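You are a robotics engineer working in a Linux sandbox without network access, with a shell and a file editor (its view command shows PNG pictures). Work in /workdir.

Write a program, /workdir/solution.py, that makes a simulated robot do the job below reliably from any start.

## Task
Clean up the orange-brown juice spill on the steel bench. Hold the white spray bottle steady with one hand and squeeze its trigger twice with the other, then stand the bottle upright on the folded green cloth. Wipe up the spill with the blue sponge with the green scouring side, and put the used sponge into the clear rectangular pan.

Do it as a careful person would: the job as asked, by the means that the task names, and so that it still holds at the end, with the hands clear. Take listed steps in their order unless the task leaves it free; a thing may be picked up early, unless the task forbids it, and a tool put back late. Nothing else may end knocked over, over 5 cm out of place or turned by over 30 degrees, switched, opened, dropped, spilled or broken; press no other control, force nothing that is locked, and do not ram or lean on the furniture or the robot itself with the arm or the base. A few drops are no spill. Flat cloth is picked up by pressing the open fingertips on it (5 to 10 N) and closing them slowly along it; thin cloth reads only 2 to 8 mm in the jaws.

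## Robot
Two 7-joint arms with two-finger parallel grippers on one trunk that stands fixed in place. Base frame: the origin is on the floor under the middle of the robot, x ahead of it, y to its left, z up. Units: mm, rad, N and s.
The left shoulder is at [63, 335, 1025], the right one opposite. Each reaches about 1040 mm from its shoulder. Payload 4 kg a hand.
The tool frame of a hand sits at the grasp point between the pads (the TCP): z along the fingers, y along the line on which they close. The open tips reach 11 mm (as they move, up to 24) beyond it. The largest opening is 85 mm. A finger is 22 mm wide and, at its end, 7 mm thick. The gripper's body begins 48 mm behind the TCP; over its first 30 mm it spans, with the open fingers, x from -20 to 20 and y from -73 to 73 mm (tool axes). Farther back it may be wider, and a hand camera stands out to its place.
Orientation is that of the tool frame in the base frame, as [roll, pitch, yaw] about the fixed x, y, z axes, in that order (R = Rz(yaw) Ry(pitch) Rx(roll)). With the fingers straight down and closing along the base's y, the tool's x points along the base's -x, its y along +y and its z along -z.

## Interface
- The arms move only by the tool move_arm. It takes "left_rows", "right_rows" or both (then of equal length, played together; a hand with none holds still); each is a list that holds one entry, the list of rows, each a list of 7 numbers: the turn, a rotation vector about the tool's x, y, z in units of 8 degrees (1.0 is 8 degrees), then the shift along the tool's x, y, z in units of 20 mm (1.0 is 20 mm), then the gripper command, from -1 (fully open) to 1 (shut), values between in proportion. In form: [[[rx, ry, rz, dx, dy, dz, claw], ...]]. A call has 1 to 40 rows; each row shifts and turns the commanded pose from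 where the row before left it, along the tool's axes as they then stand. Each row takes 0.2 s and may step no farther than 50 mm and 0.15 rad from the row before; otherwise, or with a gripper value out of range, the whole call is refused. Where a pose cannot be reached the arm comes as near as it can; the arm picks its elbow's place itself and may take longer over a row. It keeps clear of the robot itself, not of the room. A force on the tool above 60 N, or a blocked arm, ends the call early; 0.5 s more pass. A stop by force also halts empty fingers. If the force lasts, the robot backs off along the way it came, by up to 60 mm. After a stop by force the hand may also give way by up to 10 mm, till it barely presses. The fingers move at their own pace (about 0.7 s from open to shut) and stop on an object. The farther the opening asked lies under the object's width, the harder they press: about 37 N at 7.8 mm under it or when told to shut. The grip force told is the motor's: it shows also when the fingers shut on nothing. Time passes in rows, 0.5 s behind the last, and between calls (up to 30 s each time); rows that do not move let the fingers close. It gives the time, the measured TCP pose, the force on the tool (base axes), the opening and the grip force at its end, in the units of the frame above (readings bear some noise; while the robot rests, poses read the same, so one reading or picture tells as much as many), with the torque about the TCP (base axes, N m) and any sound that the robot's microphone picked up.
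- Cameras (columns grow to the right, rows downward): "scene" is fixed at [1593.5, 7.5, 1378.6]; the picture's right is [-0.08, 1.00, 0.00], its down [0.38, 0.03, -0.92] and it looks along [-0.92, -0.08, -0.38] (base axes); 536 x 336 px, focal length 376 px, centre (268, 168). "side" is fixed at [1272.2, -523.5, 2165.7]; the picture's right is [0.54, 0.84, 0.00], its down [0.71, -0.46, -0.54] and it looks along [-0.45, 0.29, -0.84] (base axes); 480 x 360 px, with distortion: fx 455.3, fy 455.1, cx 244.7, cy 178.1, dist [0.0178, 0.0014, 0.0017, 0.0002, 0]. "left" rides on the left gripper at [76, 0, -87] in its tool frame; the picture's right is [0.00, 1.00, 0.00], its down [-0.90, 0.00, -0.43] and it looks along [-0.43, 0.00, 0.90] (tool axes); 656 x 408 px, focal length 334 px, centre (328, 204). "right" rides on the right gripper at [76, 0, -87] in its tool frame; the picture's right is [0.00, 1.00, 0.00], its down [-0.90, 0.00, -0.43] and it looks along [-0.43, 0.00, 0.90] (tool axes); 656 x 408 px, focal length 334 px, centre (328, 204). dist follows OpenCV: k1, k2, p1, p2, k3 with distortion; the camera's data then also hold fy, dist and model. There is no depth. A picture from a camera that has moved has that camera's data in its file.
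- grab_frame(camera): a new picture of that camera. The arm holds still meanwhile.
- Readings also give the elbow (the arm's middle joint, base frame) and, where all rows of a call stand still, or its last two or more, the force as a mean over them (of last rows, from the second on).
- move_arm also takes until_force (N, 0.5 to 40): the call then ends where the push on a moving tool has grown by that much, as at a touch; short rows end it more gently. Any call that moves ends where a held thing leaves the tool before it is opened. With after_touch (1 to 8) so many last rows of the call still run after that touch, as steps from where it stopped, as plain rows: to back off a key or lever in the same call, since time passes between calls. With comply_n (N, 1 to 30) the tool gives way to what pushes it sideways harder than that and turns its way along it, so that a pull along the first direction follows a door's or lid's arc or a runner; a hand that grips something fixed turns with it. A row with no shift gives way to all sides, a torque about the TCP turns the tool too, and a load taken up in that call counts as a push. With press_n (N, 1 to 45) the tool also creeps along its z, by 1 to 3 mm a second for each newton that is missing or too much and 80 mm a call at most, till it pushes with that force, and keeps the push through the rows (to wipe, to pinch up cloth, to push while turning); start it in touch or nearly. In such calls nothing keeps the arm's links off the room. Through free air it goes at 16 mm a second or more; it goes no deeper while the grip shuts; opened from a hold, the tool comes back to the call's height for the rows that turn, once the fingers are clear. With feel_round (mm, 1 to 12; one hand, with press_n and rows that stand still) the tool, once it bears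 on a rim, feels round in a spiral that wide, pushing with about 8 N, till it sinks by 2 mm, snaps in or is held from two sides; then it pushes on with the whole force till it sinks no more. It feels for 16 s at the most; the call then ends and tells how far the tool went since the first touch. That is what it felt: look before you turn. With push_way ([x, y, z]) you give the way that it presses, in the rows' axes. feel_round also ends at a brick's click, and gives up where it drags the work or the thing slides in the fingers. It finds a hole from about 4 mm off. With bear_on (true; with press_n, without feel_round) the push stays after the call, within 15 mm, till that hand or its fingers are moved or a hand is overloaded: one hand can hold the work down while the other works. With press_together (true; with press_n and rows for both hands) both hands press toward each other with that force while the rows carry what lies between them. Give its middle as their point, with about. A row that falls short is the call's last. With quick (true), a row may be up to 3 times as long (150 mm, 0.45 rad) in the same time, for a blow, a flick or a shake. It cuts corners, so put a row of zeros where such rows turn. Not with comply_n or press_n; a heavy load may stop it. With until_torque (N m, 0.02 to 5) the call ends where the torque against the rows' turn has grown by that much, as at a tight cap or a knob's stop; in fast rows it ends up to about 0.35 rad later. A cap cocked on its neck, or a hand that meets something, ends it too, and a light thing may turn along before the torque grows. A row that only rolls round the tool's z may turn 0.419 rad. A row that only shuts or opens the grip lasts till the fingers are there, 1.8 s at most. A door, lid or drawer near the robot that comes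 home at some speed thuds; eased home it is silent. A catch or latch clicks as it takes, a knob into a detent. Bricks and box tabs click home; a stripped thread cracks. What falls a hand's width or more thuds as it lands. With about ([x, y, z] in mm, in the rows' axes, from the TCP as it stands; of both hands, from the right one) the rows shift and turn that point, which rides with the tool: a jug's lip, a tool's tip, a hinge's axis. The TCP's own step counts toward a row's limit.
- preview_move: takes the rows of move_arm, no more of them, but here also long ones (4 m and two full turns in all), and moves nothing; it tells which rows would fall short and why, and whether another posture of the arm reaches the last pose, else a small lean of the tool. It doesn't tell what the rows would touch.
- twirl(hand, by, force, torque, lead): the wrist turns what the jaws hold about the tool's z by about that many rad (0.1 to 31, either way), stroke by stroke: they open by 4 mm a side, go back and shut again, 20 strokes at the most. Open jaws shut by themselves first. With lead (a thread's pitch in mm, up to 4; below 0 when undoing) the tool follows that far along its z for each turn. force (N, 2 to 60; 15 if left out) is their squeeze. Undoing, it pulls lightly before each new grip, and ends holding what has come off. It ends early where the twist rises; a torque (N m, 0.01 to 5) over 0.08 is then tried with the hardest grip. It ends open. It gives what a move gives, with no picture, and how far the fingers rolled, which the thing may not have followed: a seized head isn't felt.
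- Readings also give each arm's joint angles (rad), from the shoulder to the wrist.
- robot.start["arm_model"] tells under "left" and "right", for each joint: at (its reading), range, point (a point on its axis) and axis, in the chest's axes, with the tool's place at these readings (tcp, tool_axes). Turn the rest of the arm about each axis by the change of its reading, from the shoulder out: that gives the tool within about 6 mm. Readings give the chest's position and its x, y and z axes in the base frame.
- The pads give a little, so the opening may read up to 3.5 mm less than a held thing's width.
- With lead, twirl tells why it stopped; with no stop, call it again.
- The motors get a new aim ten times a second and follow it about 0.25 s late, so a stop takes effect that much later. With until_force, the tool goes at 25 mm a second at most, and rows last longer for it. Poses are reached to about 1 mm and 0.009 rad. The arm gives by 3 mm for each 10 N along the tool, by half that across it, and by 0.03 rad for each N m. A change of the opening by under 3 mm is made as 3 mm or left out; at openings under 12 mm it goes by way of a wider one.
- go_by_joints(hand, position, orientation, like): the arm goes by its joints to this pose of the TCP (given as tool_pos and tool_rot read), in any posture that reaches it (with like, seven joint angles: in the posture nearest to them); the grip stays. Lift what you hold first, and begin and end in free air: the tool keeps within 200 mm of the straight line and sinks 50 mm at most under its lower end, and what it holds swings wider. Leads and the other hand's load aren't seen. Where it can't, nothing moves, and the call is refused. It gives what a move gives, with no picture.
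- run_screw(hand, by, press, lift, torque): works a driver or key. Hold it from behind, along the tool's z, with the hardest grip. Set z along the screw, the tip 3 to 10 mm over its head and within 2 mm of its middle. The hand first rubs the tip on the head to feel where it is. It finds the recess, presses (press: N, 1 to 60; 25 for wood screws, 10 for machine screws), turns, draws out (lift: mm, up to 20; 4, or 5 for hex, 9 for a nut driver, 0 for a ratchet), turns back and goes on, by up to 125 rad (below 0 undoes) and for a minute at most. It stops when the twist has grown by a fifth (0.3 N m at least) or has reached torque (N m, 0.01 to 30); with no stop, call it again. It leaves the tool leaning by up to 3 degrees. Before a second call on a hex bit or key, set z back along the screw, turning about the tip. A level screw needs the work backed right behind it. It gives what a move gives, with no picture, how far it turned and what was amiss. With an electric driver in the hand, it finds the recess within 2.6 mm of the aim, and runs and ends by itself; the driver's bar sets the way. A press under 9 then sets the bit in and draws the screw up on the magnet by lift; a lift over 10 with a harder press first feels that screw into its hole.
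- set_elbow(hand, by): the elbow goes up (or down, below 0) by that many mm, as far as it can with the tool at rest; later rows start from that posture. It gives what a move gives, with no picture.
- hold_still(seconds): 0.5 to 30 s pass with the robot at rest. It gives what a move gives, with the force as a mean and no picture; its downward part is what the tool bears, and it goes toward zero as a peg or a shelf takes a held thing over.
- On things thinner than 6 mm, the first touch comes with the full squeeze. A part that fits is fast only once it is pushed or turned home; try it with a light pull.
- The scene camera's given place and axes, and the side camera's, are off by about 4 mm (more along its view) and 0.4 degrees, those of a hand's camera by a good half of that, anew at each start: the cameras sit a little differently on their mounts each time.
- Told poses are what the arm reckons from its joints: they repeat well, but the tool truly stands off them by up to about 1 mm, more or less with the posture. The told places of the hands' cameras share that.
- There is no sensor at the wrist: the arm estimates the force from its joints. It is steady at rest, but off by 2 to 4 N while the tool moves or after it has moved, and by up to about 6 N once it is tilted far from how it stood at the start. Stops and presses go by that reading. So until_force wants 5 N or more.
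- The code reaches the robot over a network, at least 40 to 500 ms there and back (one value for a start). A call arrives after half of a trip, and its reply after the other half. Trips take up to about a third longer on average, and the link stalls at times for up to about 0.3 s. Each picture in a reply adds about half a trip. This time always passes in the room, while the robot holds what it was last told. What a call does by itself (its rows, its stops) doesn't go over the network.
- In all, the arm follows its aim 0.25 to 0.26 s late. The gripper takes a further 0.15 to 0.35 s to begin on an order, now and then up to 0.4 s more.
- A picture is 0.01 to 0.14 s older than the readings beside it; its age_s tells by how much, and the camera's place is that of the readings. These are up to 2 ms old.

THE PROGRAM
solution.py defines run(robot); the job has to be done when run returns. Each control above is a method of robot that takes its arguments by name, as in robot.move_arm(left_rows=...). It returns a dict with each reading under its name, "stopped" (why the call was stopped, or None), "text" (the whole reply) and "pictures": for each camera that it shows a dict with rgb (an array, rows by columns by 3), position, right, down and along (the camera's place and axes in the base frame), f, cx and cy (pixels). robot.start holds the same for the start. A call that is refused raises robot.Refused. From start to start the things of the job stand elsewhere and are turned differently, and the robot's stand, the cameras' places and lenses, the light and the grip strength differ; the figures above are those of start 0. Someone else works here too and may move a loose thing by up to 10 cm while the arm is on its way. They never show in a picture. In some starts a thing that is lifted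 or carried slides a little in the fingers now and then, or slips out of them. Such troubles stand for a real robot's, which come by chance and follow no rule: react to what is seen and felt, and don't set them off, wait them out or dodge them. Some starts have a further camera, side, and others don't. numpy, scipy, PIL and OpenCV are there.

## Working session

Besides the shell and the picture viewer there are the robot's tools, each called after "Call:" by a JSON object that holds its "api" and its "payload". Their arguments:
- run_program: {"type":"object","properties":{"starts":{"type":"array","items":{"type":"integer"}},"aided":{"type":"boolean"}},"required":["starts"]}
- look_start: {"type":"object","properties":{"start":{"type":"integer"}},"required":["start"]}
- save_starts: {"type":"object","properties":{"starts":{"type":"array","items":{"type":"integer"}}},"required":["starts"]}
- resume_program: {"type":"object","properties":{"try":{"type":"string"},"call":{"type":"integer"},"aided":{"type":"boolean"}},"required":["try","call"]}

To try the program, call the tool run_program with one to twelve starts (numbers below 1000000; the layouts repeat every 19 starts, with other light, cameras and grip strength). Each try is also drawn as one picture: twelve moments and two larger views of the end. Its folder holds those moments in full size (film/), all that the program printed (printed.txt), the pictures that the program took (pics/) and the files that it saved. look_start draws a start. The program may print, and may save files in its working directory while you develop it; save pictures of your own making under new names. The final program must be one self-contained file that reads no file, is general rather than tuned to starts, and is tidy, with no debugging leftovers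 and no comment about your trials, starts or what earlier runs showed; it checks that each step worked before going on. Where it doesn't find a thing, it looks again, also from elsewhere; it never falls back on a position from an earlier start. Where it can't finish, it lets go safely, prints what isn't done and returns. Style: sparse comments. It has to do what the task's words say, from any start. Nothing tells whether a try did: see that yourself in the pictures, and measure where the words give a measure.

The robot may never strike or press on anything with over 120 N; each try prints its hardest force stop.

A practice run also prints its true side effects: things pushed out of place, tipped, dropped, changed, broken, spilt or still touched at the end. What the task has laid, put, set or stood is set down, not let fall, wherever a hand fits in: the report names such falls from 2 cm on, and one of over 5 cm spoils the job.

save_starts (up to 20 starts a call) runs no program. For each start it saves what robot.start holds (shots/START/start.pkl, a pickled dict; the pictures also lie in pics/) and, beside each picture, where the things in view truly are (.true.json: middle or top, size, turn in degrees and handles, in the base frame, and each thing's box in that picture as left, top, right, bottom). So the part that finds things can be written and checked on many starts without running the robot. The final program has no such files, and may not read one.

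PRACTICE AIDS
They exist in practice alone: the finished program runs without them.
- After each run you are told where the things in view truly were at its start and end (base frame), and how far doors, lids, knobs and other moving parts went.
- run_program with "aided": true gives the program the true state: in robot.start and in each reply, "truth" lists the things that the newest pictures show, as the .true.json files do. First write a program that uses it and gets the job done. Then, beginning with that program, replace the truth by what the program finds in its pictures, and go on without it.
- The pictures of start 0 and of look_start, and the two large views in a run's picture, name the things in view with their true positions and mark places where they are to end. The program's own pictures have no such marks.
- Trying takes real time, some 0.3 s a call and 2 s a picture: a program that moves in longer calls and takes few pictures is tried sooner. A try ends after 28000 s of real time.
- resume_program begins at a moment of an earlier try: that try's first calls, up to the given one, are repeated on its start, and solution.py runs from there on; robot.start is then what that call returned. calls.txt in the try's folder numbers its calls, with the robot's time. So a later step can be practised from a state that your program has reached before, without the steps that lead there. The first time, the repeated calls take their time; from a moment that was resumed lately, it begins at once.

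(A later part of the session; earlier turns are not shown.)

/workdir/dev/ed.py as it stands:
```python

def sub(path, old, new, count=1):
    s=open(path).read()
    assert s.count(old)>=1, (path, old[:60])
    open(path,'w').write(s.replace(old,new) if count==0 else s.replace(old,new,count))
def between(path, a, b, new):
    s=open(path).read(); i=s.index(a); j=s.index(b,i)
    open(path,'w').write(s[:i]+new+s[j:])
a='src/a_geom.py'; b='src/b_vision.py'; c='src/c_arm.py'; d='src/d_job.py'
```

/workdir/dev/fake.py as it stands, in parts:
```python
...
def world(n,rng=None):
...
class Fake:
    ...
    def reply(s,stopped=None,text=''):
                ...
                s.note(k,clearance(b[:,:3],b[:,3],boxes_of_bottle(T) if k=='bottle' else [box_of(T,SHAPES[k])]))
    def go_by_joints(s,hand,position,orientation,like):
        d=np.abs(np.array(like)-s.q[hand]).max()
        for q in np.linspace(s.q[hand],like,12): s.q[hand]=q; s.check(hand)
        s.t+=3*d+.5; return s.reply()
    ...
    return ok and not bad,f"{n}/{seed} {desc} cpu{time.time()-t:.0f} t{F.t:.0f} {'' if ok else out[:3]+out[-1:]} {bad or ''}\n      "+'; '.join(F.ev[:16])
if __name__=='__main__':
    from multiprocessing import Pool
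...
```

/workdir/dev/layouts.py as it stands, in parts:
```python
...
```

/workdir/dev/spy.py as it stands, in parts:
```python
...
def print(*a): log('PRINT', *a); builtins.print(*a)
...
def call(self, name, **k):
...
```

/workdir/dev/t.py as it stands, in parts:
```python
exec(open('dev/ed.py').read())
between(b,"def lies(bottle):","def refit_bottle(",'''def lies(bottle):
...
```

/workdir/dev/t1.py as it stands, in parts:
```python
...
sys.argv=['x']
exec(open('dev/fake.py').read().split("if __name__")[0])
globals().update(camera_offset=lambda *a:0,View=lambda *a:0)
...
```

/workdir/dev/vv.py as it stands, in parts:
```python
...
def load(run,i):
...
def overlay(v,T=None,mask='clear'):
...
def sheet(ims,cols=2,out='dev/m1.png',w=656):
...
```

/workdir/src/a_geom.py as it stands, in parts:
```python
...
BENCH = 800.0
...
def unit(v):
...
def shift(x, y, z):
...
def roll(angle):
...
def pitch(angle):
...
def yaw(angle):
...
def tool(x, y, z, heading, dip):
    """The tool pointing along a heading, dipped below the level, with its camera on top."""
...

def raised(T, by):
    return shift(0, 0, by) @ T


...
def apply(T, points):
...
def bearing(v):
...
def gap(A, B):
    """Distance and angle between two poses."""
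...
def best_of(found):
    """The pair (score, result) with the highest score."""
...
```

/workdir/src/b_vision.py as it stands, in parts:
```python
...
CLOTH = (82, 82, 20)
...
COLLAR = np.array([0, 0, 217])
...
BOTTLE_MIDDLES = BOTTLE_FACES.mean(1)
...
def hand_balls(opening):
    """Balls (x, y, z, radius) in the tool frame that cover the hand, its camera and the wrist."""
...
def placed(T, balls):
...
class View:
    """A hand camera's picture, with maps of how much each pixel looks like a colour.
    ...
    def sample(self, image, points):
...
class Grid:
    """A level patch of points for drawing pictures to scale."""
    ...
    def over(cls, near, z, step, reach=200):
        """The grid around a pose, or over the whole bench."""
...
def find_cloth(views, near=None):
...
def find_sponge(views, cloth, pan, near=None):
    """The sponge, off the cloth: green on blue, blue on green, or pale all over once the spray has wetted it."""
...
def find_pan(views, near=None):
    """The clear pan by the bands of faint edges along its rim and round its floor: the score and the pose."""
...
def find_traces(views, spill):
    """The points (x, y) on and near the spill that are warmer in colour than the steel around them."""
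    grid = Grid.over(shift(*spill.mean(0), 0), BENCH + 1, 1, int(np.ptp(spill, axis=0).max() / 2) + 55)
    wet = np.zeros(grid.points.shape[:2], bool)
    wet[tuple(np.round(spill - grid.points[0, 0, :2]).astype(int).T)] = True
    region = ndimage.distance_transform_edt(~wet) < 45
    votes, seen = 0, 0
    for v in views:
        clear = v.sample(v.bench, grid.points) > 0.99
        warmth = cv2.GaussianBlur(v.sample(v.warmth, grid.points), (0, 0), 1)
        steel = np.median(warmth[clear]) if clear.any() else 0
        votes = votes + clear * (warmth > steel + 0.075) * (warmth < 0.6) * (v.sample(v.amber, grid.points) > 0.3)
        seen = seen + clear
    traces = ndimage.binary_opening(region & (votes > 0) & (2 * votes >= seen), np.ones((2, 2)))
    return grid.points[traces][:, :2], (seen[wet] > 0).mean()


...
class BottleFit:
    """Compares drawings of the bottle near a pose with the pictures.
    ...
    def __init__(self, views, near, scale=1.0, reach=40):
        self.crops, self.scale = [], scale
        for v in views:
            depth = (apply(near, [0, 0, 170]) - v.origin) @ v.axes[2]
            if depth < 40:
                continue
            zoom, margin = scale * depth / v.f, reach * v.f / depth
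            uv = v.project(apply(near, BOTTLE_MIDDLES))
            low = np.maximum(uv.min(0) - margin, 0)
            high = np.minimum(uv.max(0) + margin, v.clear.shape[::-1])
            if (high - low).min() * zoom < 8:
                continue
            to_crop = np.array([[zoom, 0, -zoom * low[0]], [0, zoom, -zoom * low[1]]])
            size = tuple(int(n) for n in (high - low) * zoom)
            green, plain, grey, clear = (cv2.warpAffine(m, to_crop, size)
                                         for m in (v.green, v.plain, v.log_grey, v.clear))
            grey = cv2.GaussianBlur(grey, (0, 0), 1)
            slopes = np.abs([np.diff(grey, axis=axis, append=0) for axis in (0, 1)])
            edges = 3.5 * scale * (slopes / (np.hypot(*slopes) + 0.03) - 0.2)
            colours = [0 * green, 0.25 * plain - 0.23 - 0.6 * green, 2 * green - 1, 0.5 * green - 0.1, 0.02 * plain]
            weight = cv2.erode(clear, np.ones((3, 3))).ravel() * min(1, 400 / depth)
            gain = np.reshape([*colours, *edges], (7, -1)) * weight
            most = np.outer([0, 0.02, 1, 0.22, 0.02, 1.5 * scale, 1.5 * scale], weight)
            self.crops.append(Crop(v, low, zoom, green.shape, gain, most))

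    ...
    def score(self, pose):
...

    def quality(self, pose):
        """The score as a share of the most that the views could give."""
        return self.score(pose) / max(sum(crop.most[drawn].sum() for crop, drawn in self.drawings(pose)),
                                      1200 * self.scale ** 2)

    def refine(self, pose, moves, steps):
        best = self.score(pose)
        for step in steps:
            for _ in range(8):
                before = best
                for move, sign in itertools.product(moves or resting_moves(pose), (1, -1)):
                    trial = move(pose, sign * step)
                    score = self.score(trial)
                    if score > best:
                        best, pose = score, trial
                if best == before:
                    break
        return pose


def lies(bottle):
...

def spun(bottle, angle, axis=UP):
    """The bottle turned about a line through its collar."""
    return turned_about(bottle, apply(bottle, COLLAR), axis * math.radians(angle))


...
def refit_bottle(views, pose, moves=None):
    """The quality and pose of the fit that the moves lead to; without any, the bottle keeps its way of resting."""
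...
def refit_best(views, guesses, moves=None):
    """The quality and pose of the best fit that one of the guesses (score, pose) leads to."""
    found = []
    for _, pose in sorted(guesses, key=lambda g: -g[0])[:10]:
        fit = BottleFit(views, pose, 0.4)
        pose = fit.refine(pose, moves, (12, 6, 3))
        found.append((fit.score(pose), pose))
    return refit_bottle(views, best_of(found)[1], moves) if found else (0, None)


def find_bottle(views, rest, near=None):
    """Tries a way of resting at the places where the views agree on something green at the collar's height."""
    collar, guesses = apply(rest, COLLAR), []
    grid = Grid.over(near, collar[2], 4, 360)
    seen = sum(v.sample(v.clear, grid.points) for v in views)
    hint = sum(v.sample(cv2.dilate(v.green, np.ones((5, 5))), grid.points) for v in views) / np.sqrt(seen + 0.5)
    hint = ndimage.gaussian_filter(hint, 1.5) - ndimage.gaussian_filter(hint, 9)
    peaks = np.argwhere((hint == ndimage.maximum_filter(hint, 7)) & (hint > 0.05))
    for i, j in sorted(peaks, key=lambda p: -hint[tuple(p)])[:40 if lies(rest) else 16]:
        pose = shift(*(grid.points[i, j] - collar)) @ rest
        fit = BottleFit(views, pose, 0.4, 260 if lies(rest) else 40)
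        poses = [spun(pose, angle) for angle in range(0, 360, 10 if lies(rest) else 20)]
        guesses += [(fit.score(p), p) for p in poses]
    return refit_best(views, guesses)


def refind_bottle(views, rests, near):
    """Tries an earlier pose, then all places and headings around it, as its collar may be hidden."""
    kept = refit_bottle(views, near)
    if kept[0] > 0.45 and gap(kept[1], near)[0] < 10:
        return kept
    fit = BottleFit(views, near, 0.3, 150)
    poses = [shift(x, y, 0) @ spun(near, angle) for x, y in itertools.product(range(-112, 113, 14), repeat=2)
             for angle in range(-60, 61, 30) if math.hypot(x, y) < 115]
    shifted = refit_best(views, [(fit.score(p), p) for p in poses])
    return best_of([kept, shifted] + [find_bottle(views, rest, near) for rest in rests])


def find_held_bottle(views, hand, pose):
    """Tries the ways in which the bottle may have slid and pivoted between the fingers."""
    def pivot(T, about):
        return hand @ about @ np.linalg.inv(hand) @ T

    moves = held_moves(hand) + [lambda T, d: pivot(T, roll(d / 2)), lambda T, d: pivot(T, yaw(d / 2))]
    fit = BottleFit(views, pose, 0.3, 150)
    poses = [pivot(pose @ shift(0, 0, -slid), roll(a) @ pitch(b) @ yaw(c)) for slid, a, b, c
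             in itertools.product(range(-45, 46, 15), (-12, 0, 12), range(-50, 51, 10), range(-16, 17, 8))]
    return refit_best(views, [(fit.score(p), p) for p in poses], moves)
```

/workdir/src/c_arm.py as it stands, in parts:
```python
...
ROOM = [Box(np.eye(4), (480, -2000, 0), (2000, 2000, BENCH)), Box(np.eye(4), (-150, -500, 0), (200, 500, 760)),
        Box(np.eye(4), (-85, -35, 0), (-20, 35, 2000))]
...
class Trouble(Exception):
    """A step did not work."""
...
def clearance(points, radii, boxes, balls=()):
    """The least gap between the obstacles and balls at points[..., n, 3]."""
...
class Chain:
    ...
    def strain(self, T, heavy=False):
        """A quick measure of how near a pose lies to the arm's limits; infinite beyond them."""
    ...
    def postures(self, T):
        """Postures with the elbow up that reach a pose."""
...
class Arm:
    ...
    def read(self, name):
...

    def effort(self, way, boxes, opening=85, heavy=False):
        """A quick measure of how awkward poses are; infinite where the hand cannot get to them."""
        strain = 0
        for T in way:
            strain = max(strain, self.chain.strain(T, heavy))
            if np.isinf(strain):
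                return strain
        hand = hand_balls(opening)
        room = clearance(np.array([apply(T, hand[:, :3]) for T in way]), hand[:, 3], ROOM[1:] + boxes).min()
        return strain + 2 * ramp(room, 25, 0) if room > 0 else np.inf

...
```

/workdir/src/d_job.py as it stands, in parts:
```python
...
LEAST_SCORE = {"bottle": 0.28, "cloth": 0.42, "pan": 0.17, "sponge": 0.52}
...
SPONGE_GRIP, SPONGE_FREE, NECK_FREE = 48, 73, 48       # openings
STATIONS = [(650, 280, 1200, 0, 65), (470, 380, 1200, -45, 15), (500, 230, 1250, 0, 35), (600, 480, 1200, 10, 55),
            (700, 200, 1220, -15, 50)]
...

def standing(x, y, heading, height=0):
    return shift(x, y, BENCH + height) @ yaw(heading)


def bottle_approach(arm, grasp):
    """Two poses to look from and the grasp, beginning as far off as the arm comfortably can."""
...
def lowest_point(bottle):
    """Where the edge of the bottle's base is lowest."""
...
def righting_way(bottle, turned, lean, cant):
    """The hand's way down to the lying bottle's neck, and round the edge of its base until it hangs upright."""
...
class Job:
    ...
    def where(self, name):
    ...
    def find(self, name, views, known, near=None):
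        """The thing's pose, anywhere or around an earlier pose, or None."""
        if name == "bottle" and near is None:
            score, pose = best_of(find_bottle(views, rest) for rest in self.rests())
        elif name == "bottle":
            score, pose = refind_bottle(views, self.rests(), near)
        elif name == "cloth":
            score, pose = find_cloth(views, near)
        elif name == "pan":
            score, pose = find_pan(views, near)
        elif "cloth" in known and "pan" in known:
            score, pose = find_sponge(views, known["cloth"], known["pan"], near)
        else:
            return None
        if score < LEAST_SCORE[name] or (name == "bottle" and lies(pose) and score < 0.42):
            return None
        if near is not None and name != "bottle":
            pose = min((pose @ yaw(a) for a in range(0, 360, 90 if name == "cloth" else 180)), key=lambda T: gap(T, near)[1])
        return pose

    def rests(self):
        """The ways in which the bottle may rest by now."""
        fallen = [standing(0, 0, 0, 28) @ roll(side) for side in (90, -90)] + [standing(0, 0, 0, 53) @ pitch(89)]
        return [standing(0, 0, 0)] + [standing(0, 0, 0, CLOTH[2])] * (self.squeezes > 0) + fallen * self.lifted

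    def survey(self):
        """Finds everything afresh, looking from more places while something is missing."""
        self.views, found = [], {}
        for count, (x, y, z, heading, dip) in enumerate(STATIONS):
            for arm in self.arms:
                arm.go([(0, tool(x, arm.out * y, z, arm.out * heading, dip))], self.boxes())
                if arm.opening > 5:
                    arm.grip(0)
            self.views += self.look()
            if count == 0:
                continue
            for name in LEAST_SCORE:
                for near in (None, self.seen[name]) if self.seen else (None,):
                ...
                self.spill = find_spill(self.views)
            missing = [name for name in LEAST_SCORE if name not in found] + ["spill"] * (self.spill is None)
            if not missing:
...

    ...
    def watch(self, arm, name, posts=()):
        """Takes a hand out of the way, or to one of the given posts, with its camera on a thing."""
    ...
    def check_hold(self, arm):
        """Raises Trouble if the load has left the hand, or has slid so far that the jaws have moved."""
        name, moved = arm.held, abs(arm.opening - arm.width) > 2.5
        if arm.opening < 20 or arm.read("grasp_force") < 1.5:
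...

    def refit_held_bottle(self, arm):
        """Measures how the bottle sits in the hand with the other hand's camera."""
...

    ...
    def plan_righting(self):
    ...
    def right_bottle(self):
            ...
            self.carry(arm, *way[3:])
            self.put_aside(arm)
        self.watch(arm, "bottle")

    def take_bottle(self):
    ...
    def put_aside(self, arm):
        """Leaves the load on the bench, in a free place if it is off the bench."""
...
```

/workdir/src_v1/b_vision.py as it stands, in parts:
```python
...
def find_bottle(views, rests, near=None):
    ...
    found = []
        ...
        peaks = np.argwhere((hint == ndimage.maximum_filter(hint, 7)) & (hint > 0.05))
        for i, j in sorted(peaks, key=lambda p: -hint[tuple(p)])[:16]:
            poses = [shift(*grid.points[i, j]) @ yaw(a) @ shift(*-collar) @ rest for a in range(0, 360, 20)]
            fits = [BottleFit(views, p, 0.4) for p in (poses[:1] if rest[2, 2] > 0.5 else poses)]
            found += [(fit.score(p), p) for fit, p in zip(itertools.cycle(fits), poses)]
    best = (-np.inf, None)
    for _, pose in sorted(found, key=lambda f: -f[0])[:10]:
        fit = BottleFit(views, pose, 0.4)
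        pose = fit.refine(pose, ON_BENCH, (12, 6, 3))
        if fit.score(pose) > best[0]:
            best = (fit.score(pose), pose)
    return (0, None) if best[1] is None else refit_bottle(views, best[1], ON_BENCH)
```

```bash
cd /workdir && cat > dev/t3.py <<'E'
src=open('dev/fake.py').read().split("if __name__")[0]; exec(src)
import json
from PIL import Image
def pic(n):
    d=json.load(open(f'runs/024_start100/pics/{n}.json')); d={k:np.array(v) if isinstance(v,list) else v for k,v in d.items()}; d['rgb']=np.array(Image.open(f'runs/024_start100/pics/{n}.png').convert('RGB'))
    ax=np.array([d['right'],d['down'],d['along']]); cam=np.array([[0,1,0],[-.9,0,-.43],[-.43,0,.9]]); R=Rotation.from_matrix(ax.T@cam).as_matrix()
    T=np.eye(4); T[:3,:3]=R; T[:3,3]=d['position']-R@[76,0,-87]
    return View(d,placed(T,hand_balls(0)),[])
V=[pic(n) for n in('042_left','043_right','047_left','048_right')]
rests=[standing(0,0,0)]+[standing(0, 0, 0, 28) @ roll(side) for side in (90, -90)] + [standing(0, 0, 0, 53) @ pitch(89)]
F=[find_bottle(V,r) for r in rests]
for q,T in F: print(round(q,2),apply(T,(1.5,0,135)),bearing(T[:3,2]),T[2,:3].round(2).tolist())
T=best_of(F)[1]; pickle.dump(T,open('dev/lying100.pkl','wb'))
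W,pts=world(100%19); W['bottle']=T; W['sponge']=standing(628,165,113); R=Fake(W)
globals().update(camera_offset=lambda *a:0,View=lambda *a:0)
J=Job(R); J.seen=dict(W); J.spill=pts
for arm in J.arms:
    x,y,z,h,dip=STATIONS[1]; R.q[arm.side]=arm.chain.postures(tool(x,arm.out*y,z,arm.out*h,dip))[0]
J.link.readings={**J.link.readings,**R.reply()}
t=time.time(); a,p=J.plan_righting(); print(a and a.side,p and (p.cost,p.note),time.time()-t)
boxes=J.boxes('bottle','cloth')
for arm in J.arms:
  for style in itertools.product(range(-150,151,60),(0,),(0,)):
    way=righting_way(T,*style); hand=hand_balls(NECK_FREE)
    print(arm.side,style,np.array([arm.chain.strain(P) for P in way]),clearance(np.array([apply(P,hand[:,:3]) for P in way]),hand[:,3],ROOM[1:]+boxes))
E
python dev/t3.py
```

```text
0.08 [ 757.6 -491.4  935. ] 0.0 [0.0, 0.0, 1.0]
0.59 [ 968.8 -613.5  902.9] -52.26450413377711 [0.14, 0.82, 0.55]
0.37 [1010.7 -485.2  862.5] -124.00000000000003 [0.34, -0.94, 0.0]
0.36 [545.9 215.5 825. ] -13.333333333333352 [0.07, -1.0, 0.02]
right (np.float64(6.855881750863249), (0, -12, 35)) 0.14691424369812012
left (-150, 0, 0) [inf inf inf inf inf inf inf inf inf inf inf inf] [261.8 189.1 180.2 166.3 147.  119.9 100.4  93.8 113.6 139.2 163.6 186.5]
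left (-90, 0, 0) [inf inf inf inf inf inf inf inf inf inf inf inf] [261.8 189.1 180.2 166.3 149.7 135.2 119.6 111.8 111.7 128.5 146.1 163.8]
left (-30, 0, 0) [inf inf inf inf inf inf inf inf inf inf inf inf] [261.8 189.1 180.2 166.3 151.7 138.7 128.3 121.4 112.8 117.5 123.9 131.2]
left (30, 0, 0) [inf inf inf inf inf inf inf inf inf inf inf inf] [261.8 189.1 180.2 166.3 153.1 139.1 124.8 110.6  97.6  98.   99.2  94.1]
left (90, 0, 0) [inf inf inf inf inf inf inf inf inf inf inf inf] [261.8 189.1 180.2 166.3 153.8 139.1 126.6 121.4 112.9 120.8 127.8 128.7]
left (150, 0, 0) [inf inf inf inf inf inf inf inf inf inf inf inf] [261.8 189.1 180.2 166.3 153.8 138.7 124.8 111.8 108.6 128.7 148.9 168.6]
right (-150, 0, 0) [inf inf inf inf inf inf inf inf inf inf inf inf] [261.8 189.1 180.2 166.3 147.  119.9 100.4  93.8 113.6 139.2 163.6 186.5]
right (-90, 0, 0) [inf inf inf inf inf inf inf inf inf inf inf inf] [261.8 189.1 180.2 166.3 149.7 135.2 119.6 111.8 111.7 128.5 146.1 163.8]
right (-30, 0, 0) [inf inf inf inf inf inf inf inf inf inf inf inf] [261.8 189.1 180.2 166.3 151.7 138.7 128.3 121.4 112.8 117.5 123.9 131.2]
right (30, 0, 0) [inf inf inf inf inf inf 0.6 0.  0.  0.  0.  0. ] [261.8 189.1 180.2 166.3 153.1 139.1 124.8 110.6  97.6  98.   99.2  94.1]
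right (90, 0, 0) [inf inf inf inf inf 1.7 0.3 0.4 inf 1.8 1.4 1.1] [261.8 189.1 180.2 166.3 153.8 139.1 126.6 121.4 112.9 120.8 127.8 128.7]
right (150, 0, 0) [inf inf inf inf inf inf inf inf inf inf inf inf] [261.8 189.1 180.2 166.3 153.8 138.7 124.8 111.8 108.6 128.7 148.9 168.6]
```

```bash
cd /workdir && python - <<'E'
from PIL import Image
ims=[Image.open(f'runs/024_start100/pics/{n}.png').convert('RGB') for n in('042_left','043_right','047_left','048_right')]
S=Image.new('RGB',(1312,816))
for i,m in enumerate(ims): S.paste(m,((i%2)*656,(i//2)*408))
S.save('dev/m1.png')
E
for r in runs/02[123]_*; do echo $r $(grep -c "LYING.*true \[[0-9.-]*, [0-9.-]*, 8[0-6]" $r/log.txt) $(grep "  lying" $r/log.txt | cut -c1-200); done
```

```text
runs/021_start38 6 lying {'name': 'spray bottle', 'centre': [792.0, 78.0, 827.0], 'size': [111.0, 58.0, 270.0], 'yaw': -18.0, 'tilt': 91, 'foot_top_z': [796.0, 859.0]}
runs/021_start39 6 lying {'name': 'spray bottle', 'centre': [733.0, 6.0, 853.0], 'size': [111.0, 58.0, 270.0], 'yaw': 105.0, 'tilt': 89, 'foot_top_z': [795.0, 911.0]}
runs/021_start49 3 lying {'name': 'spray bottle', 'centre': [714.0, 89.0, 827.0], 'size': [111.0, 58.0, 270.0], 'yaw': -10.0, 'tilt': 91, 'foot_top_z': [795.0, 860.0]}
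runs/021_start53 0
runs/022_start38 5 lying {'name': 'spray bottle', 'centre': [788.0, 58.0, 827.0], 'size': [111.0, 58.0, 270.0], 'yaw': -26.0, 'tilt': 91, 'foot_top_z': [795.0, 860.0]}
runs/022_start39 5 lying {'name': 'spray bottle', 'centre': [729.0, 7.0, 853.0], 'size': [111.0, 58.0, 270.0], 'yaw': 83.0, 'tilt': 89, 'foot_top_z': [795.0, 912.0]}
runs/022_start51 5 lying {'name': 'spray bottle', 'centre': [707.0, 24.0, 853.0], 'size': [111.0, 58.0, 270.0], 'yaw': 172.0, 'tilt': 89, 'foot_top_z': [792.0, 915.0]}
runs/022_start53 12 lying {'name': 'spray bottle', 'centre': [795.0, 127.0, 827.0], 'size': [111.0, 58.0, 270.0], 'yaw': 22.0, 'tilt': 91, 'foot_top_z': [795.0, 859.0]}
runs/023_start53 10 lying {'name': 'spray bottle', 'centre': [784.0, 95.0, 828.0], 'size': [111.0, 58.0, 270.0], 'yaw': 14.0, 'tilt': 91, 'foot_top_z': [795.0, 860.0]}
runs/023_start57 10 lying {'name': 'spray bottle', 'centre': [798.0, 58.0, 827.0], 'size': [111.0, 58.0, 270.0], 'yaw': -10.0, 'tilt': 91, 'foot_top_z': [795.0, 860.0]}
runs/023_start65 32 lying {'name': 'spray bottle', 'centre': [679.0, 62.0, 853.0], 'size': [111.0, 58.0, 270.0], 'yaw': 21.0, 'tilt': 89, 'foot_top_z': [792.0, 915.0]}
```

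View /workdir/dev/m1.png

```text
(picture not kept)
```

```bash
cd /workdir && cp -r src /tmp/src_before_lying && cat dev/evall.py && python - <<'E'
exec(open('dev/ed.py').read())
sub(b,'''            colours = [0 * green, 0.25 * plain - 0.23 - 0.6 * green, 2 * green - 1, 0.5 * green - 0.1, 0.02 * plain]
''','''            broad = cv2.morphologyEx(green, cv2.MORPH_OPEN, np.ones((int(50 * scale),) * 2)) * lies(near)
            colours = [0 * green, 0.25 * plain - 0.23 - 0.6 * green, 2 * green - 1 - broad,
                       0.5 * green - 0.1 - 0.4 * broad, 0.02 * plain]
''')
sub(b,'''                    score = self.score(trial)
                    if score > best:''','''                    score = self.score(trial) if moves or may_rest(trial) else -np.inf
                    if score > best:''')
sub(b,'''def spun(bottle''','''def may_rest(bottle):
    """Whether the bottle stands, or lies about level on the bench or on something flat."""
    low = apply(bottle, BOTTLE_MIDDLES)[:, 2].min() - BENCH
    return not lies(bottle) or (abs(bottle[2, 2]) < 0.25 and -8 < low < 25)


def spun(bottle''')
E
cat > dev/evl.py <<'E'
exec(open('dev/vv.py').read())
import json
from PIL import Image
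def pic(n):
    d=json.load(open(f'runs/024_start100/pics/{n}.json')); d={k:np.array(v) if isinstance(v,list) else v for k,v in d.items()}; d['rgb']=np.array(Image.open(f'runs/024_start100/pics/{n}.png').convert('RGB'))
    ax=np.array([d['right'],d['down'],d['along']]); cam=np.array([[0,1,0],[-.9,0,-.43],[-.43,0,.9]]); R=Rotation.from_matrix(ax.T@cam).as_matrix()
    T=np.eye(4); T[:3,:3]=R; T[:3,3]=d['position']-R@[76,0,-87]
    v=View(d,placed(T,hand_balls(0)),[]); v.raw=d['rgb']; return v
rests=[standing(0,0,0),standing(0,0,0,20)]+[standing(0, 0, 0, 28) @ roll(side) for side in (90, -90)] + [standing(0, 0, 0, 53) @ pitch(89)]
cases=[('024_start100',('042_left','043_right','047_left','048_right')),('024_start100',('052_left','053_right','057_left','058_right'))]
for p in sorted(glob.glob('runs/02[1-3]_*/finds.pkl')+[p for g in sys.argv[1:] for p in glob.glob(f'runs/{g}*/finds.pkl')]):
    run=p.split('/')[1]; seen=[]
    for fname,n,ids,args,r in pickle.load(open(p,'rb')):
        if fname=='find_bottle' and ids not in seen:
            t=pickle.load(open(f'runs/{run}/v{ids[-1]:03d}.pkl','rb'))['raw'].get('bottle')
            if t and t['tilt']>60 and len(seen)<2: seen.append(ids); cases.append((run,tuple(ids)))
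def one(run,ids):
    if run=='024_start100': V=[pic(n) for n in ids]; true=np.array([704,133,835.]); near=standing(713,310,-65)
    else: V=[load(run,i) for i in ids]; true=np.array(V[-1].tr['bottle']['centre']); near=standing(true[0]-60,true[1]+150,-80)
    t=time.time(); F=[find_bottle(V,r,near if lies(r) else None) for r in rests]
    return f"{run} {ids[0]} "+' '.join(f"{q:5.2f}/{np.linalg.norm(apply(T,(1.5,0,135))-true) if T is not None else -1:3.0f}" for q,T in F)+f" {time.time()-t:.0f}s {best_of(F)[1][2,:3].round(2).tolist()}"
if __name__=='__main__':
    from multiprocessing import Pool
    with Pool(2) as p: print('\n'.join(p.starmap(one,cases,1)))
E
time python dev/evl.py
```

```text
import sys
exec(open('dev/vv.py').read())
ld=functools.lru_cache(40)(load)
def err(n,T,U):
    per=dict(bottle=360,cloth=90).get(n,180)
    return np.linalg.norm((T-U)[:2,3]),abs((bearing(T[:3,0])-bearing(U[:3,0])+per/2)%per-per/2)
def one(run):
    out=[]; done=set()
    for f,n,ids,args,r in pickle.load(open(f'runs/{run}/finds.pkl','rb')):
        if (n,tuple(ids)) in done or n not in NAMES: continue
        done.add((n,tuple(ids))); V=[ld(run,i) for i in ids]; tr=V[-1].true
        if n not in tr or (n=='sponge' and tr[n][2,3]>810) or tr.get('sponge',np.eye(4))[2,3]>1000: continue
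        near=next((x for x in args if x is not None and x.shape==(2,)),None); near=None if near is None else tr[n]@shift(2,2,0)
        if n=='pan': q,T=find_pan(V,near)
        if n=='cloth': q,T=find_cloth(V,near)
        if n=='sponge': q,T=find_sponge(V,tr['cloth'],tr['pan'],near)
        if n=='bottle':
            if f=='find_bottle': q,T=find_bottle(V,[standing(0,0,0,round((tr[n][2,3]-800)/20)*20)],near)
            else: q,T=refit_bottle(V,args[0],None)
        out.append((n,min(len(ids),3),run,ids,q,*err(n,T,tr[n])))
    return out
NAMES=sys.argv[1].split(',')
if __name__=='__main__':
    from multiprocessing import Pool
    runs=[os.path.basename(os.path.dirname(p)) for g in sys.argv[2:] for p in sorted(glob.glob(f'runs/{g}*/finds.pkl'))]
    with Pool(2) as p: R=sum(p.map(one,runs,1),[])
    for k in sorted({r[:2] for r in R}):
        S=[r for r in R if r[:2]==k]; v=np.array([r[4:] for r in S]); g=v[v[:,1]<20]
        print(k,len(v),len(g),'q',np.percentile(g[:,0],[0,10,50]).round(2).tolist(),'e',np.percentile(g[:,1],[50,90,100]),'a',np.percentile(g[:,2],[50,90,100]))
        for r in [r for r in S if r[5]>8 or r[6]>10][:6]: print('      ',r[2],r[3],'q%.2f e%.1f a%.0f'%r[4:])
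024_start100 042_left  0.08/635  0.11/637  0.09/144  0.33/179  0.35/179 9s [0.07, -1.0, 0.02]
024_start100 052_left  0.09/629  0.10/636  0.05/143  0.32/178  0.32/180 9s [0.0, -1.0, 0.0]
021_start38 8  0.13/614  0.09/612  0.11/  4  0.57/  1  0.10/ 22 13s [-0.03, -1.0, -0.02]
021_start38 12  0.13/613  0.09/611  0.11/  4  0.57/  2  0.10/ 21 14s [-0.03, -1.0, -0.02]
021_start39 8 -0.06/140 -0.03/157 -0.18/157 -0.07/259  0.47/  2 14s [-1.0, -0.03, 0.02]
021_start39 12 -0.00/132 -0.01/546 -0.17/143 -0.07/257  0.47/  2 13s [-1.0, -0.03, 0.02]
021_start49 8  0.04/622  0.02/622  0.10/  4  0.52/  4  0.03/ 23 12s [-0.07, -1.0, -0.01]
021_start49 14  0.04/621  0.03/621  0.10/  4  0.53/  3  0.04/ 22 11s [-0.05, -1.0, -0.01]
022_start38 8  0.13/591  0.08/589  0.09/  4  0.56/  2  0.10/261 13s [-0.04, -1.0, -0.02]
022_start39 20 -0.01/153 -0.02/159 -0.18/142 -0.06/257  0.48/  2 12s [-1.0, -0.02, 0.02]
022_start51 8 -0.02/178 -0.08/553  0.15/254  0.24/273  0.53/  3 12s [-1.0, 0.08, 0.02]
022_start53 8  0.02/665  0.01/664  0.05/  7  0.54/  3  0.07/256 11s [-0.02, -1.0, -0.0]
022_start53 14  0.02/676  0.01/676  0.07/  8  0.56/  2  0.05/ 20 11s [-0.03, -1.0, -0.02]
023_start53 8  0.02/630  0.00/630  0.07/  6  0.53/  3  0.07/254 11s [0.0, -1.0, -0.02]
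023_start53 14  0.02/631  0.02/633  0.06/  5  0.54/  2  0.05/255 11s [-0.01, -1.0, -0.01]
023_start57 8  0.08/595  0.07/594  0.10/  3  0.62/  3  0.07/241 12s [-0.05, -1.0, -0.02]
023_start57 14  0.08/592  0.08/591  0.09/  5  0.63/  2  0.04/251 12s [0.03, -1.0, -0.02]
023_start65 14 -0.00/613  0.03/605 -0.19/297  0.06/131  0.45/  4 12s [-0.99, -0.12, 0.02]
023_start65 20 -0.02/610 -0.10/629 -0.14/297  0.07/137  0.46/  4 11s [-1.0, -0.1, 0.02]
real	2m0.825s
user	3m32.667s
sys	0m2.409s
```

```bash
cd /workdir && grep -n "may_rest\|broad" src/b_vision.py && cat > dev/t4.py <<'E'
exec(open('dev/evl.py').read().split("cases=")[0])
V=[pic(n) for n in('042_left','043_right','047_left','048_right')]
y=-unit([0.38,0.06,0.92]); z=unit([-0.2,-0.98,0]); z=unit(z-y*(z@y)); T=np.eye(4); T[:3,:3]=np.column_stack([np.cross(y,z),y,z]); T[:3,3]=np.array([704,133,835])-T[:3,:3]@[1.5,0,135]
print(T[2,:3].round(2).tolist(), apply(T,COLLAR), may_rest(T), apply(T,BOTTLE_MIDDLES)[:,2].min(), BottleFit(V,T).quality(T))
q,U=refit_bottle(V,T); print(q,apply(U,(1.5,0,135)),U[2,:3].round(2).tolist(),bearing(U[:3,2]),apply(U,COLLAR),BottleFit(V,U,0.4).score(U))
rest=rests[3]; near=standing(713,310,-65); views=V
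collar=apply(rest,COLLAR); grid = Grid.over(near, collar[2], 4, 360)
seen = sum(v.sample(v.clear, grid.points) for v in views)
hint = sum(v.sample(cv2.dilate(v.green, np.ones((5, 5))), grid.points) for v in views) / np.sqrt(seen + 0.5)
hint = ndimage.gaussian_filter(hint, 1.5) - ndimage.gaussian_filter(hint, 9)
peaks = np.argwhere((hint == ndimage.maximum_filter(hint, 7)) & (hint > 0.05))
for i,j in sorted(peaks, key=lambda p: -hint[tuple(p)])[:40]:
    pose = shift(*(grid.points[i, j] - collar)) @ rest; fit = BottleFit(views, pose, 0.4, 260)
    print(grid.points[i,j],round(hint[i,j],2),max((round(fit.score(spun(pose,a))),a) for a in range(0,360,10)))
q,W=find_bottle(V,rest,near)
sheet([overlay(v,U) for v in V[:2]]+[overlay(v,W) for v in (V[0],V[3])])
E
python dev/t4.py
```

```text
377:            broad = cv2.morphologyEx(green, cv2.MORPH_OPEN, np.ones((int(50 * scale),) * 2)) * lies(near)
378:            colours = [0 * green, 0.25 * plain - 0.23 - 0.6 * green, 2 * green - 1 - broad,
379:                       0.5 * green - 0.1 - 0.4 * broad, 0.02 * plain]
416:                    score = self.score(trial) if moves or may_rest(trial) else -np.inf
428:def may_rest(bottle):
[0.36, -0.92, 0.13] [693.1  52.3 844.8] False 785.6698675496165 -0.3718011321583075
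-0.3718011321583075 [704. 133. 835.] [0.36, -0.92, 0.13] -98.68681161663717 [693.1  52.3 844.8] -617.6474139772237
[625. 126. 828.] 1.22 (22, 90)
[693.  22. 828.] 1.08 (-122, 60)
[717.  46. 828.] 1.07 (-219, 180)
[601. 186. 828.] 0.93 (224, 340)
[609. 574. 828.] 0.57 (-280, 10)
[749. 558. 828.] 0.56 (-249, 140)
[693. -18. 828.] 0.47 (-448, 60)
[761. 666. 828.] 0.45 (-225, 210)
[741. 190. 828.] 0.32 (-207, 110)
[601. 526. 828.] 0.26 (-271, 50)
[721. 502. 828.] 0.23 (-203, 90)
[933. 266. 828.] 0.21 (-441, 290)
[953. 214. 828.] 0.15 (-403, 30)
```

View /workdir/dev/m1.png

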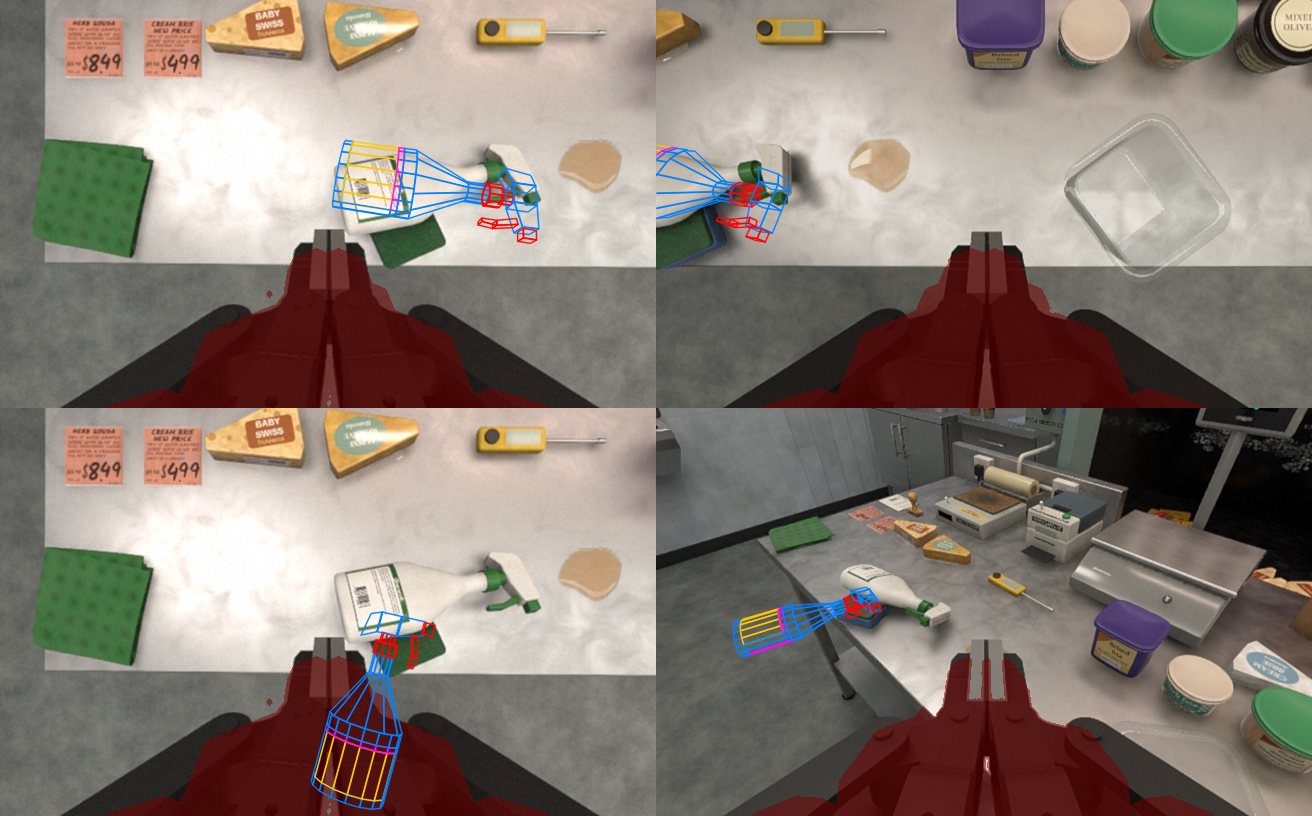

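```bash
cd /workdir && python - <<'E'
exec(open('dev/ed.py').read())
sub(b,'int(50 * scale)','int(38 * scale)')
between(b,'''    for i, j in sorted(peaks''','''def refind_bottle''','''    for i, j in sorted(peaks, key=lambda p: -hint[tuple(p)])[:16]:
        pose = shift(*(grid.points[i, j] - collar)) @ rest
        if lies(rest):
            fit = BottleFit(views, pose, 0.4, 260)
            poses = [spun(pose, angle) @ yaw(rolled) for angle in range(0, 360, 10) for rolled in (-25, 0, 25)]
            guesses.append(best_of((fit.score(p), p) for p in poses))
        else:
            fit = BottleFit(views, pose, 0.4)
            guesses += [(fit.score(p), p) for p in (spun(pose, angle) for angle in range(0, 360, 20))]
    return refit_best(views, guesses)


''')
sub(b,'''        pose = fit.refine(pose, moves, (12, 6, 3))''','''        pose = fit.refine(pose, moves, (12, 6, 3))''')
sub(b,'''    return not lies(bottle) or (abs(bottle[2, 2]) < 0.25 and -8 < low < 25)''','''    return not lies(bottle) or (abs(bottle[2, 2]) < 0.25 and -15 < low < 25)''')
E
cat > dev/t4.py <<'E'
exec(open('dev/evl.py').read().split("cases=")[0])
V=[pic(n) for n in('042_left','043_right','047_left','048_right')]
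rest=rests[3]; near=standing(713,310,-65); views=V
collar=apply(rest,COLLAR)
pose=shift(*(np.array([717,46,828])-collar))@rest; fit=BottleFit(views,pose,0.4,260)
for a in (180,190,200): print(a,[round(fit.score(spun(pose,a)@yaw(r))) for r in (-25,0,25)])
T=spun(pose,190); T=BottleFit(V,T,0.4).refine(T,None,(12,6,3)); q,U=refit_bottle(V,T)
print(q,apply(U,(1.5,0,135)),U[2,:3].round(2).tolist(),bearing(U[:3,2]),apply(U,COLLAR),BottleFit(V,U,0.4).score(U),apply(U,BOTTLE_MIDDLES)[:,2].min())
t=time.time();q,W=find_bottle(V,rest,near); print(q,apply(W,(1.5,0,135)),W[2,:3].round(2).tolist(),time.time()-t)
sheet([overlay(v,U) for v in V[:2]]+[overlay(v,W) for v in (V[0],V[3])])
E
python dev/t4.py
```

```text
180 [-220, -219, -98]
190 [-98, -280, -30]
200 [-366, -488, -262]
0.5393209887634914 [709.1 133.4 834.3] [0.38, -0.92, -0.02] -78.80904537839045 [726.3  53.3 832.4] 1151.8705416005287 801.2844101793087
0.5399293523851537 [709.2 133.2 833.5] [0.36, -0.93, 0.0] 3.7748568058013916
```

```bash
cd /workdir && cat > dev/t5.py <<'E'
src=open('dev/fake.py').read().split("if __name__")[0]; exec(src)
globals().update(camera_offset=lambda *a:0,View=lambda *a:0)
def one(x,y,h):
    W,pts=world(5); W['sponge']=standing(900,900,0); W['pan']=standing(700,-520,0)
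    W['bottle']=standing(x,y,h-90,28)@roll(-90); R=Fake(W); J=Job(R); J.seen=dict(W); J.spill=pts
    for arm in J.arms:
        a,b,z,hh,dip=STATIONS[1]; R.q[arm.side]=arm.chain.postures(tool(a,arm.out*b,z,arm.out*hh,dip))[0]
    J.link.readings={**J.link.readings,**R.reply()}
    a,p=J.plan_righting(); return f"{a.side[0]}{p.cost:<3.0f}" if p else '--  '
if __name__=='__main__':
    from multiprocessing import Pool
    H=range(-180,180,30); print('         ',' '.join(f'{h:<4}' for h in H))
    with Pool(2) as p:
        for x in (640,720,800):
            for y in (-50,100,250,400,550): print(f'{x} {y:4} ',' '.join(p.starmap(one,[(x,y,h) for h in H])),flush=True)
E
time python dev/t5.py
```

```text
          -180 -150 -120 -90  -60  -30  0    30   60   90   120  150 
640  -50  l3   l3   l3   r4   r3   r4   r7   l3   l3   r3   r2   r2  
640  100  r3   l2   l2   l3   r4   r3   l7   l4   l3   l3   r3   r3  
640  250  l4   l2   l2   l2   l3   l5   --   l4   l2   l3   l3   r4  
640  400  l5   l3   l2   l2   l2   l3   --   l5   l3   l2   l3   l4  
640  550  l4   l4   l3   l2   l2   l3   l7   --   l4   l2   l2   l3  
720  -50  l4   l3   l3   r4   r3   r4   --   l5   l3   r3   r3   r3  
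720  100  l4   l3   l3   l3   r4   r6   --   l4   l3   l3   r3   r3  
720  250  l4   l3   l2   l2   l4   --   --   l5   l3   l3   l4   l4  
720  400  l5   l3   l2   l2   l2   l5   --   --   l3   l2   l3   l4  
720  550  l4   l4   l3   l2   l2   l3   --   --   l5   l3   l2   l3  
800  -50  r5   l4   l4   r4   r3   --   --   --   l4   l4   r3   r4  
800  100  l5   l4   l3   l4   r5   --   --   --   l3   l3   l4   r4  
800  250  l5   l3   l3   l3   l5   --   --   --   l4   l3   l3   l4  
800  400  l5   l4   l3   l2   l3   --   --   --   l4   l2   l3   l4  
800  550  l5   l5   l4   l2   l3   --   --   --   --   l3   l3   l4  
real	1m0.957s
user	1m27.892s
sys	0m0.195s
```

```bash
cd /workdir && python - <<'E'
exec(open('dev/ed.py').read())
between(b,'def find_bottle(','def find_held_bottle','''def collar_places(views, level, near):
    """The places at a level over the bench where the views best agree on something small and green."""
    grid = Grid.over(near, BENCH + level, 4, 360)
    seen = sum(v.sample(v.clear, grid.points) for v in views)
    hint = sum(v.sample(cv2.dilate(v.green, np.ones((5, 5))), grid.points) for v in views) / np.sqrt(seen + 0.5)
    hint = ndimage.gaussian_filter(hint, 1.5) - ndimage.gaussian_filter(hint, 9)
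    peaks = (hint == ndimage.maximum_filter(hint, 7)) & (hint > 0.05)
    return grid.points[peaks][np.argsort(-hint[peaks])[:16]]


def find_standing_bottle(views, height, near=None):
    guesses = []
    for x, y, _ in collar_places(views, height + COLLAR[2], near):
        poses = [standing(x, y, heading, height) for heading in range(0, 360, 20)]
        guesses += BottleFit(views, poses[0], 0.4).scored(poses)
    return refit_best(views, guesses)


def find_fallen_bottle(views, near):
    """Tries the bottle on either side and on its nozzle, also rolled a little as if propped up."""
    found = []
    for level, rest in ((28, roll(90)), (28, roll(-90)), (53, pitch(90))):
        guesses = []
        for place in collar_places(views, level, near):
            poses = [shift(*place) @ yaw(heading) @ rest @ yaw(rolled) @ shift(*-COLLAR)
                     for heading in range(0, 360, 10) for rolled in (0, -25, 25)]
            guesses.append(best_of(BottleFit(views, poses[0], 0.4, 260).scored(poses)))
        found.append(refit_best(views, guesses))
    return best_of(found)


def refind_bottle(views, heights, near):
    """Tries an earlier pose, then all places and headings around it, as its collar may be hidden."""
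    kept = refit_bottle(views, near)
    if kept[0] > 0.45 and gap(kept[1], near)[0] < 10:
        return kept
    poses = [shift(x, y, 0) @ spun(near, angle) for x, y in itertools.product(range(-112, 113, 14), repeat=2)
             for angle in range(-60, 61, 30) if math.hypot(x, y) < 115]
    shifted = refit_best(views, BottleFit(views, near, 0.3, 150).scored(poses))
    return best_of([kept, shifted] + [find_standing_bottle(views, height, near) for height in heights])


''')
sub(b,'''    fit = BottleFit(views, pose, 0.3, 150)
    poses = [pivot(''','''    poses = [pivot(''')
sub(b,'''refit_best(views, [(fit.score(p), p) for p in poses], moves)''','''refit_best(views, BottleFit(views, pose, 0.3, 150).scored(poses), moves)''')
sub(b,'''    def quality(self, pose):''','''    def scored(self, poses):
        return [(self.score(pose), pose) for pose in poses]

    def quality(self, pose):''')
sub(b,'''    return grid.points[traces][:, :2], (seen[wet] > 0).mean()''','''    return grid.points[traces][:, :2] if (seen[wet] > 0).mean() > 0.6 else None''')
sub(b,'''    """The points (x, y) on and near the spill that are warmer in colour than the steel around them."""''','''    """The points (x, y) on and near the spill that are warmer in colour than the steel; None if it is hidden."""''')
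sub(d,'''def standing(x, y, heading, height=0):
    return shift(x, y, BENCH + height) @ yaw(heading)


''','')
sub(a,'''def raised(T, by):''','''def standing(x, y, heading, height=0):
    return shift(x, y, BENCH + height) @ yaw(heading)


def raised(T, by):''')
between(d,'''        if name == "bottle" and near is None:''','''    def survey(self):''','''        if name == "bottle":
            score, pose = self.find_bottle(views, near)
        elif name == "cloth":
            score, pose = find_cloth(views, near)
        elif name == "pan":
            score, pose = find_pan(views, near)
        elif "cloth" in known and "pan" in known:
            score, pose = find_sponge(views, known["cloth"], known["pan"], near)
        else:
            return None
        if score < LEAST_SCORE[name]:
            return None
        if near is None or name == "bottle":
            return pose
        alike = [pose @ yaw(angle) for angle in range(0, 360, 90 if name == "cloth" else 180)]
        return min(alike, key=lambda T: gap(T, near)[1])

    def find_bottle(self, views, near):
        """The bottle standing, or else fallen near where it last was: the score and the pose."""
        heights = (0, CLOTH[2]) if self.lifted else (0,)
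        if near is None:
            found = [find_standing_bottle(views, height) for height in heights]
        else:
            found = [refind_bottle(views, heights, near)]
        if self.seen and best_of(found)[0] < 0.38:
            found.append(find_fallen_bottle(views, self.seen["bottle"]))
        return best_of([(0, None)] + [(score, pose) for score, pose in found if score > 0.38 or not lies(pose)])

''')
sub(d,'''            missing = [name for name in LEAST_SCORE if name not in found]''','''            if "bottle" in found and lies(found["bottle"]):       # it may hide things until it stands again
                found = {**self.seen, **found}
            missing = [name for name in LEAST_SCORE if name not in found]''')
between(d,'''        name, moved = arm.held, abs''','''    def refit_held_bottle''','''        name, slipped = arm.held, "left the tool" in (self.link.readings["stopped"] or "")
        if slipped or abs(arm.opening - arm.width) > 2.5 or arm.read("grasp_force") < 1.5:
            arm.settle()
        moved = abs(arm.opening - arm.width) > 2.5
        if arm.opening < 20 or arm.read("grasp_force") < 1.5:
            self.seen[name], arm.held = arm.pose @ arm.hold, None
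            raise Trouble(f"the {name} is not in the hand")
        if moved or slipped:
            arm.width = arm.opening
            if name == "bottle" and moved:
                arm.hold = arm.hold @ shift(0, 0, BENCH - lowest_point(self.where(name))[2])
            raise Trouble(f"the {name} has slid in the hand")

''')
sub(c,'''    def effort(self''','''    def settle(self):
        """Lets the fingers come to rest."""
        self.link.call("hold_still", seconds=0.8)

    def effort(self''')
sub(d,'''            self.put_aside(arm)
        self.watch(arm, "bottle")
''','''            self.put_aside(arm)
        self.survey()
''')
E
grep -n "traces" src/d_job.py; grep -h "traces" runs/0{19,20,22,23,25}*/log.txt | awk '{print $NF}' | sort | uniq -c
```

```text
595:            wet = self.traces()
601:    def traces(self):
606:        return find_traces(self.look(), self.spill)[0]
     22 1.00
```

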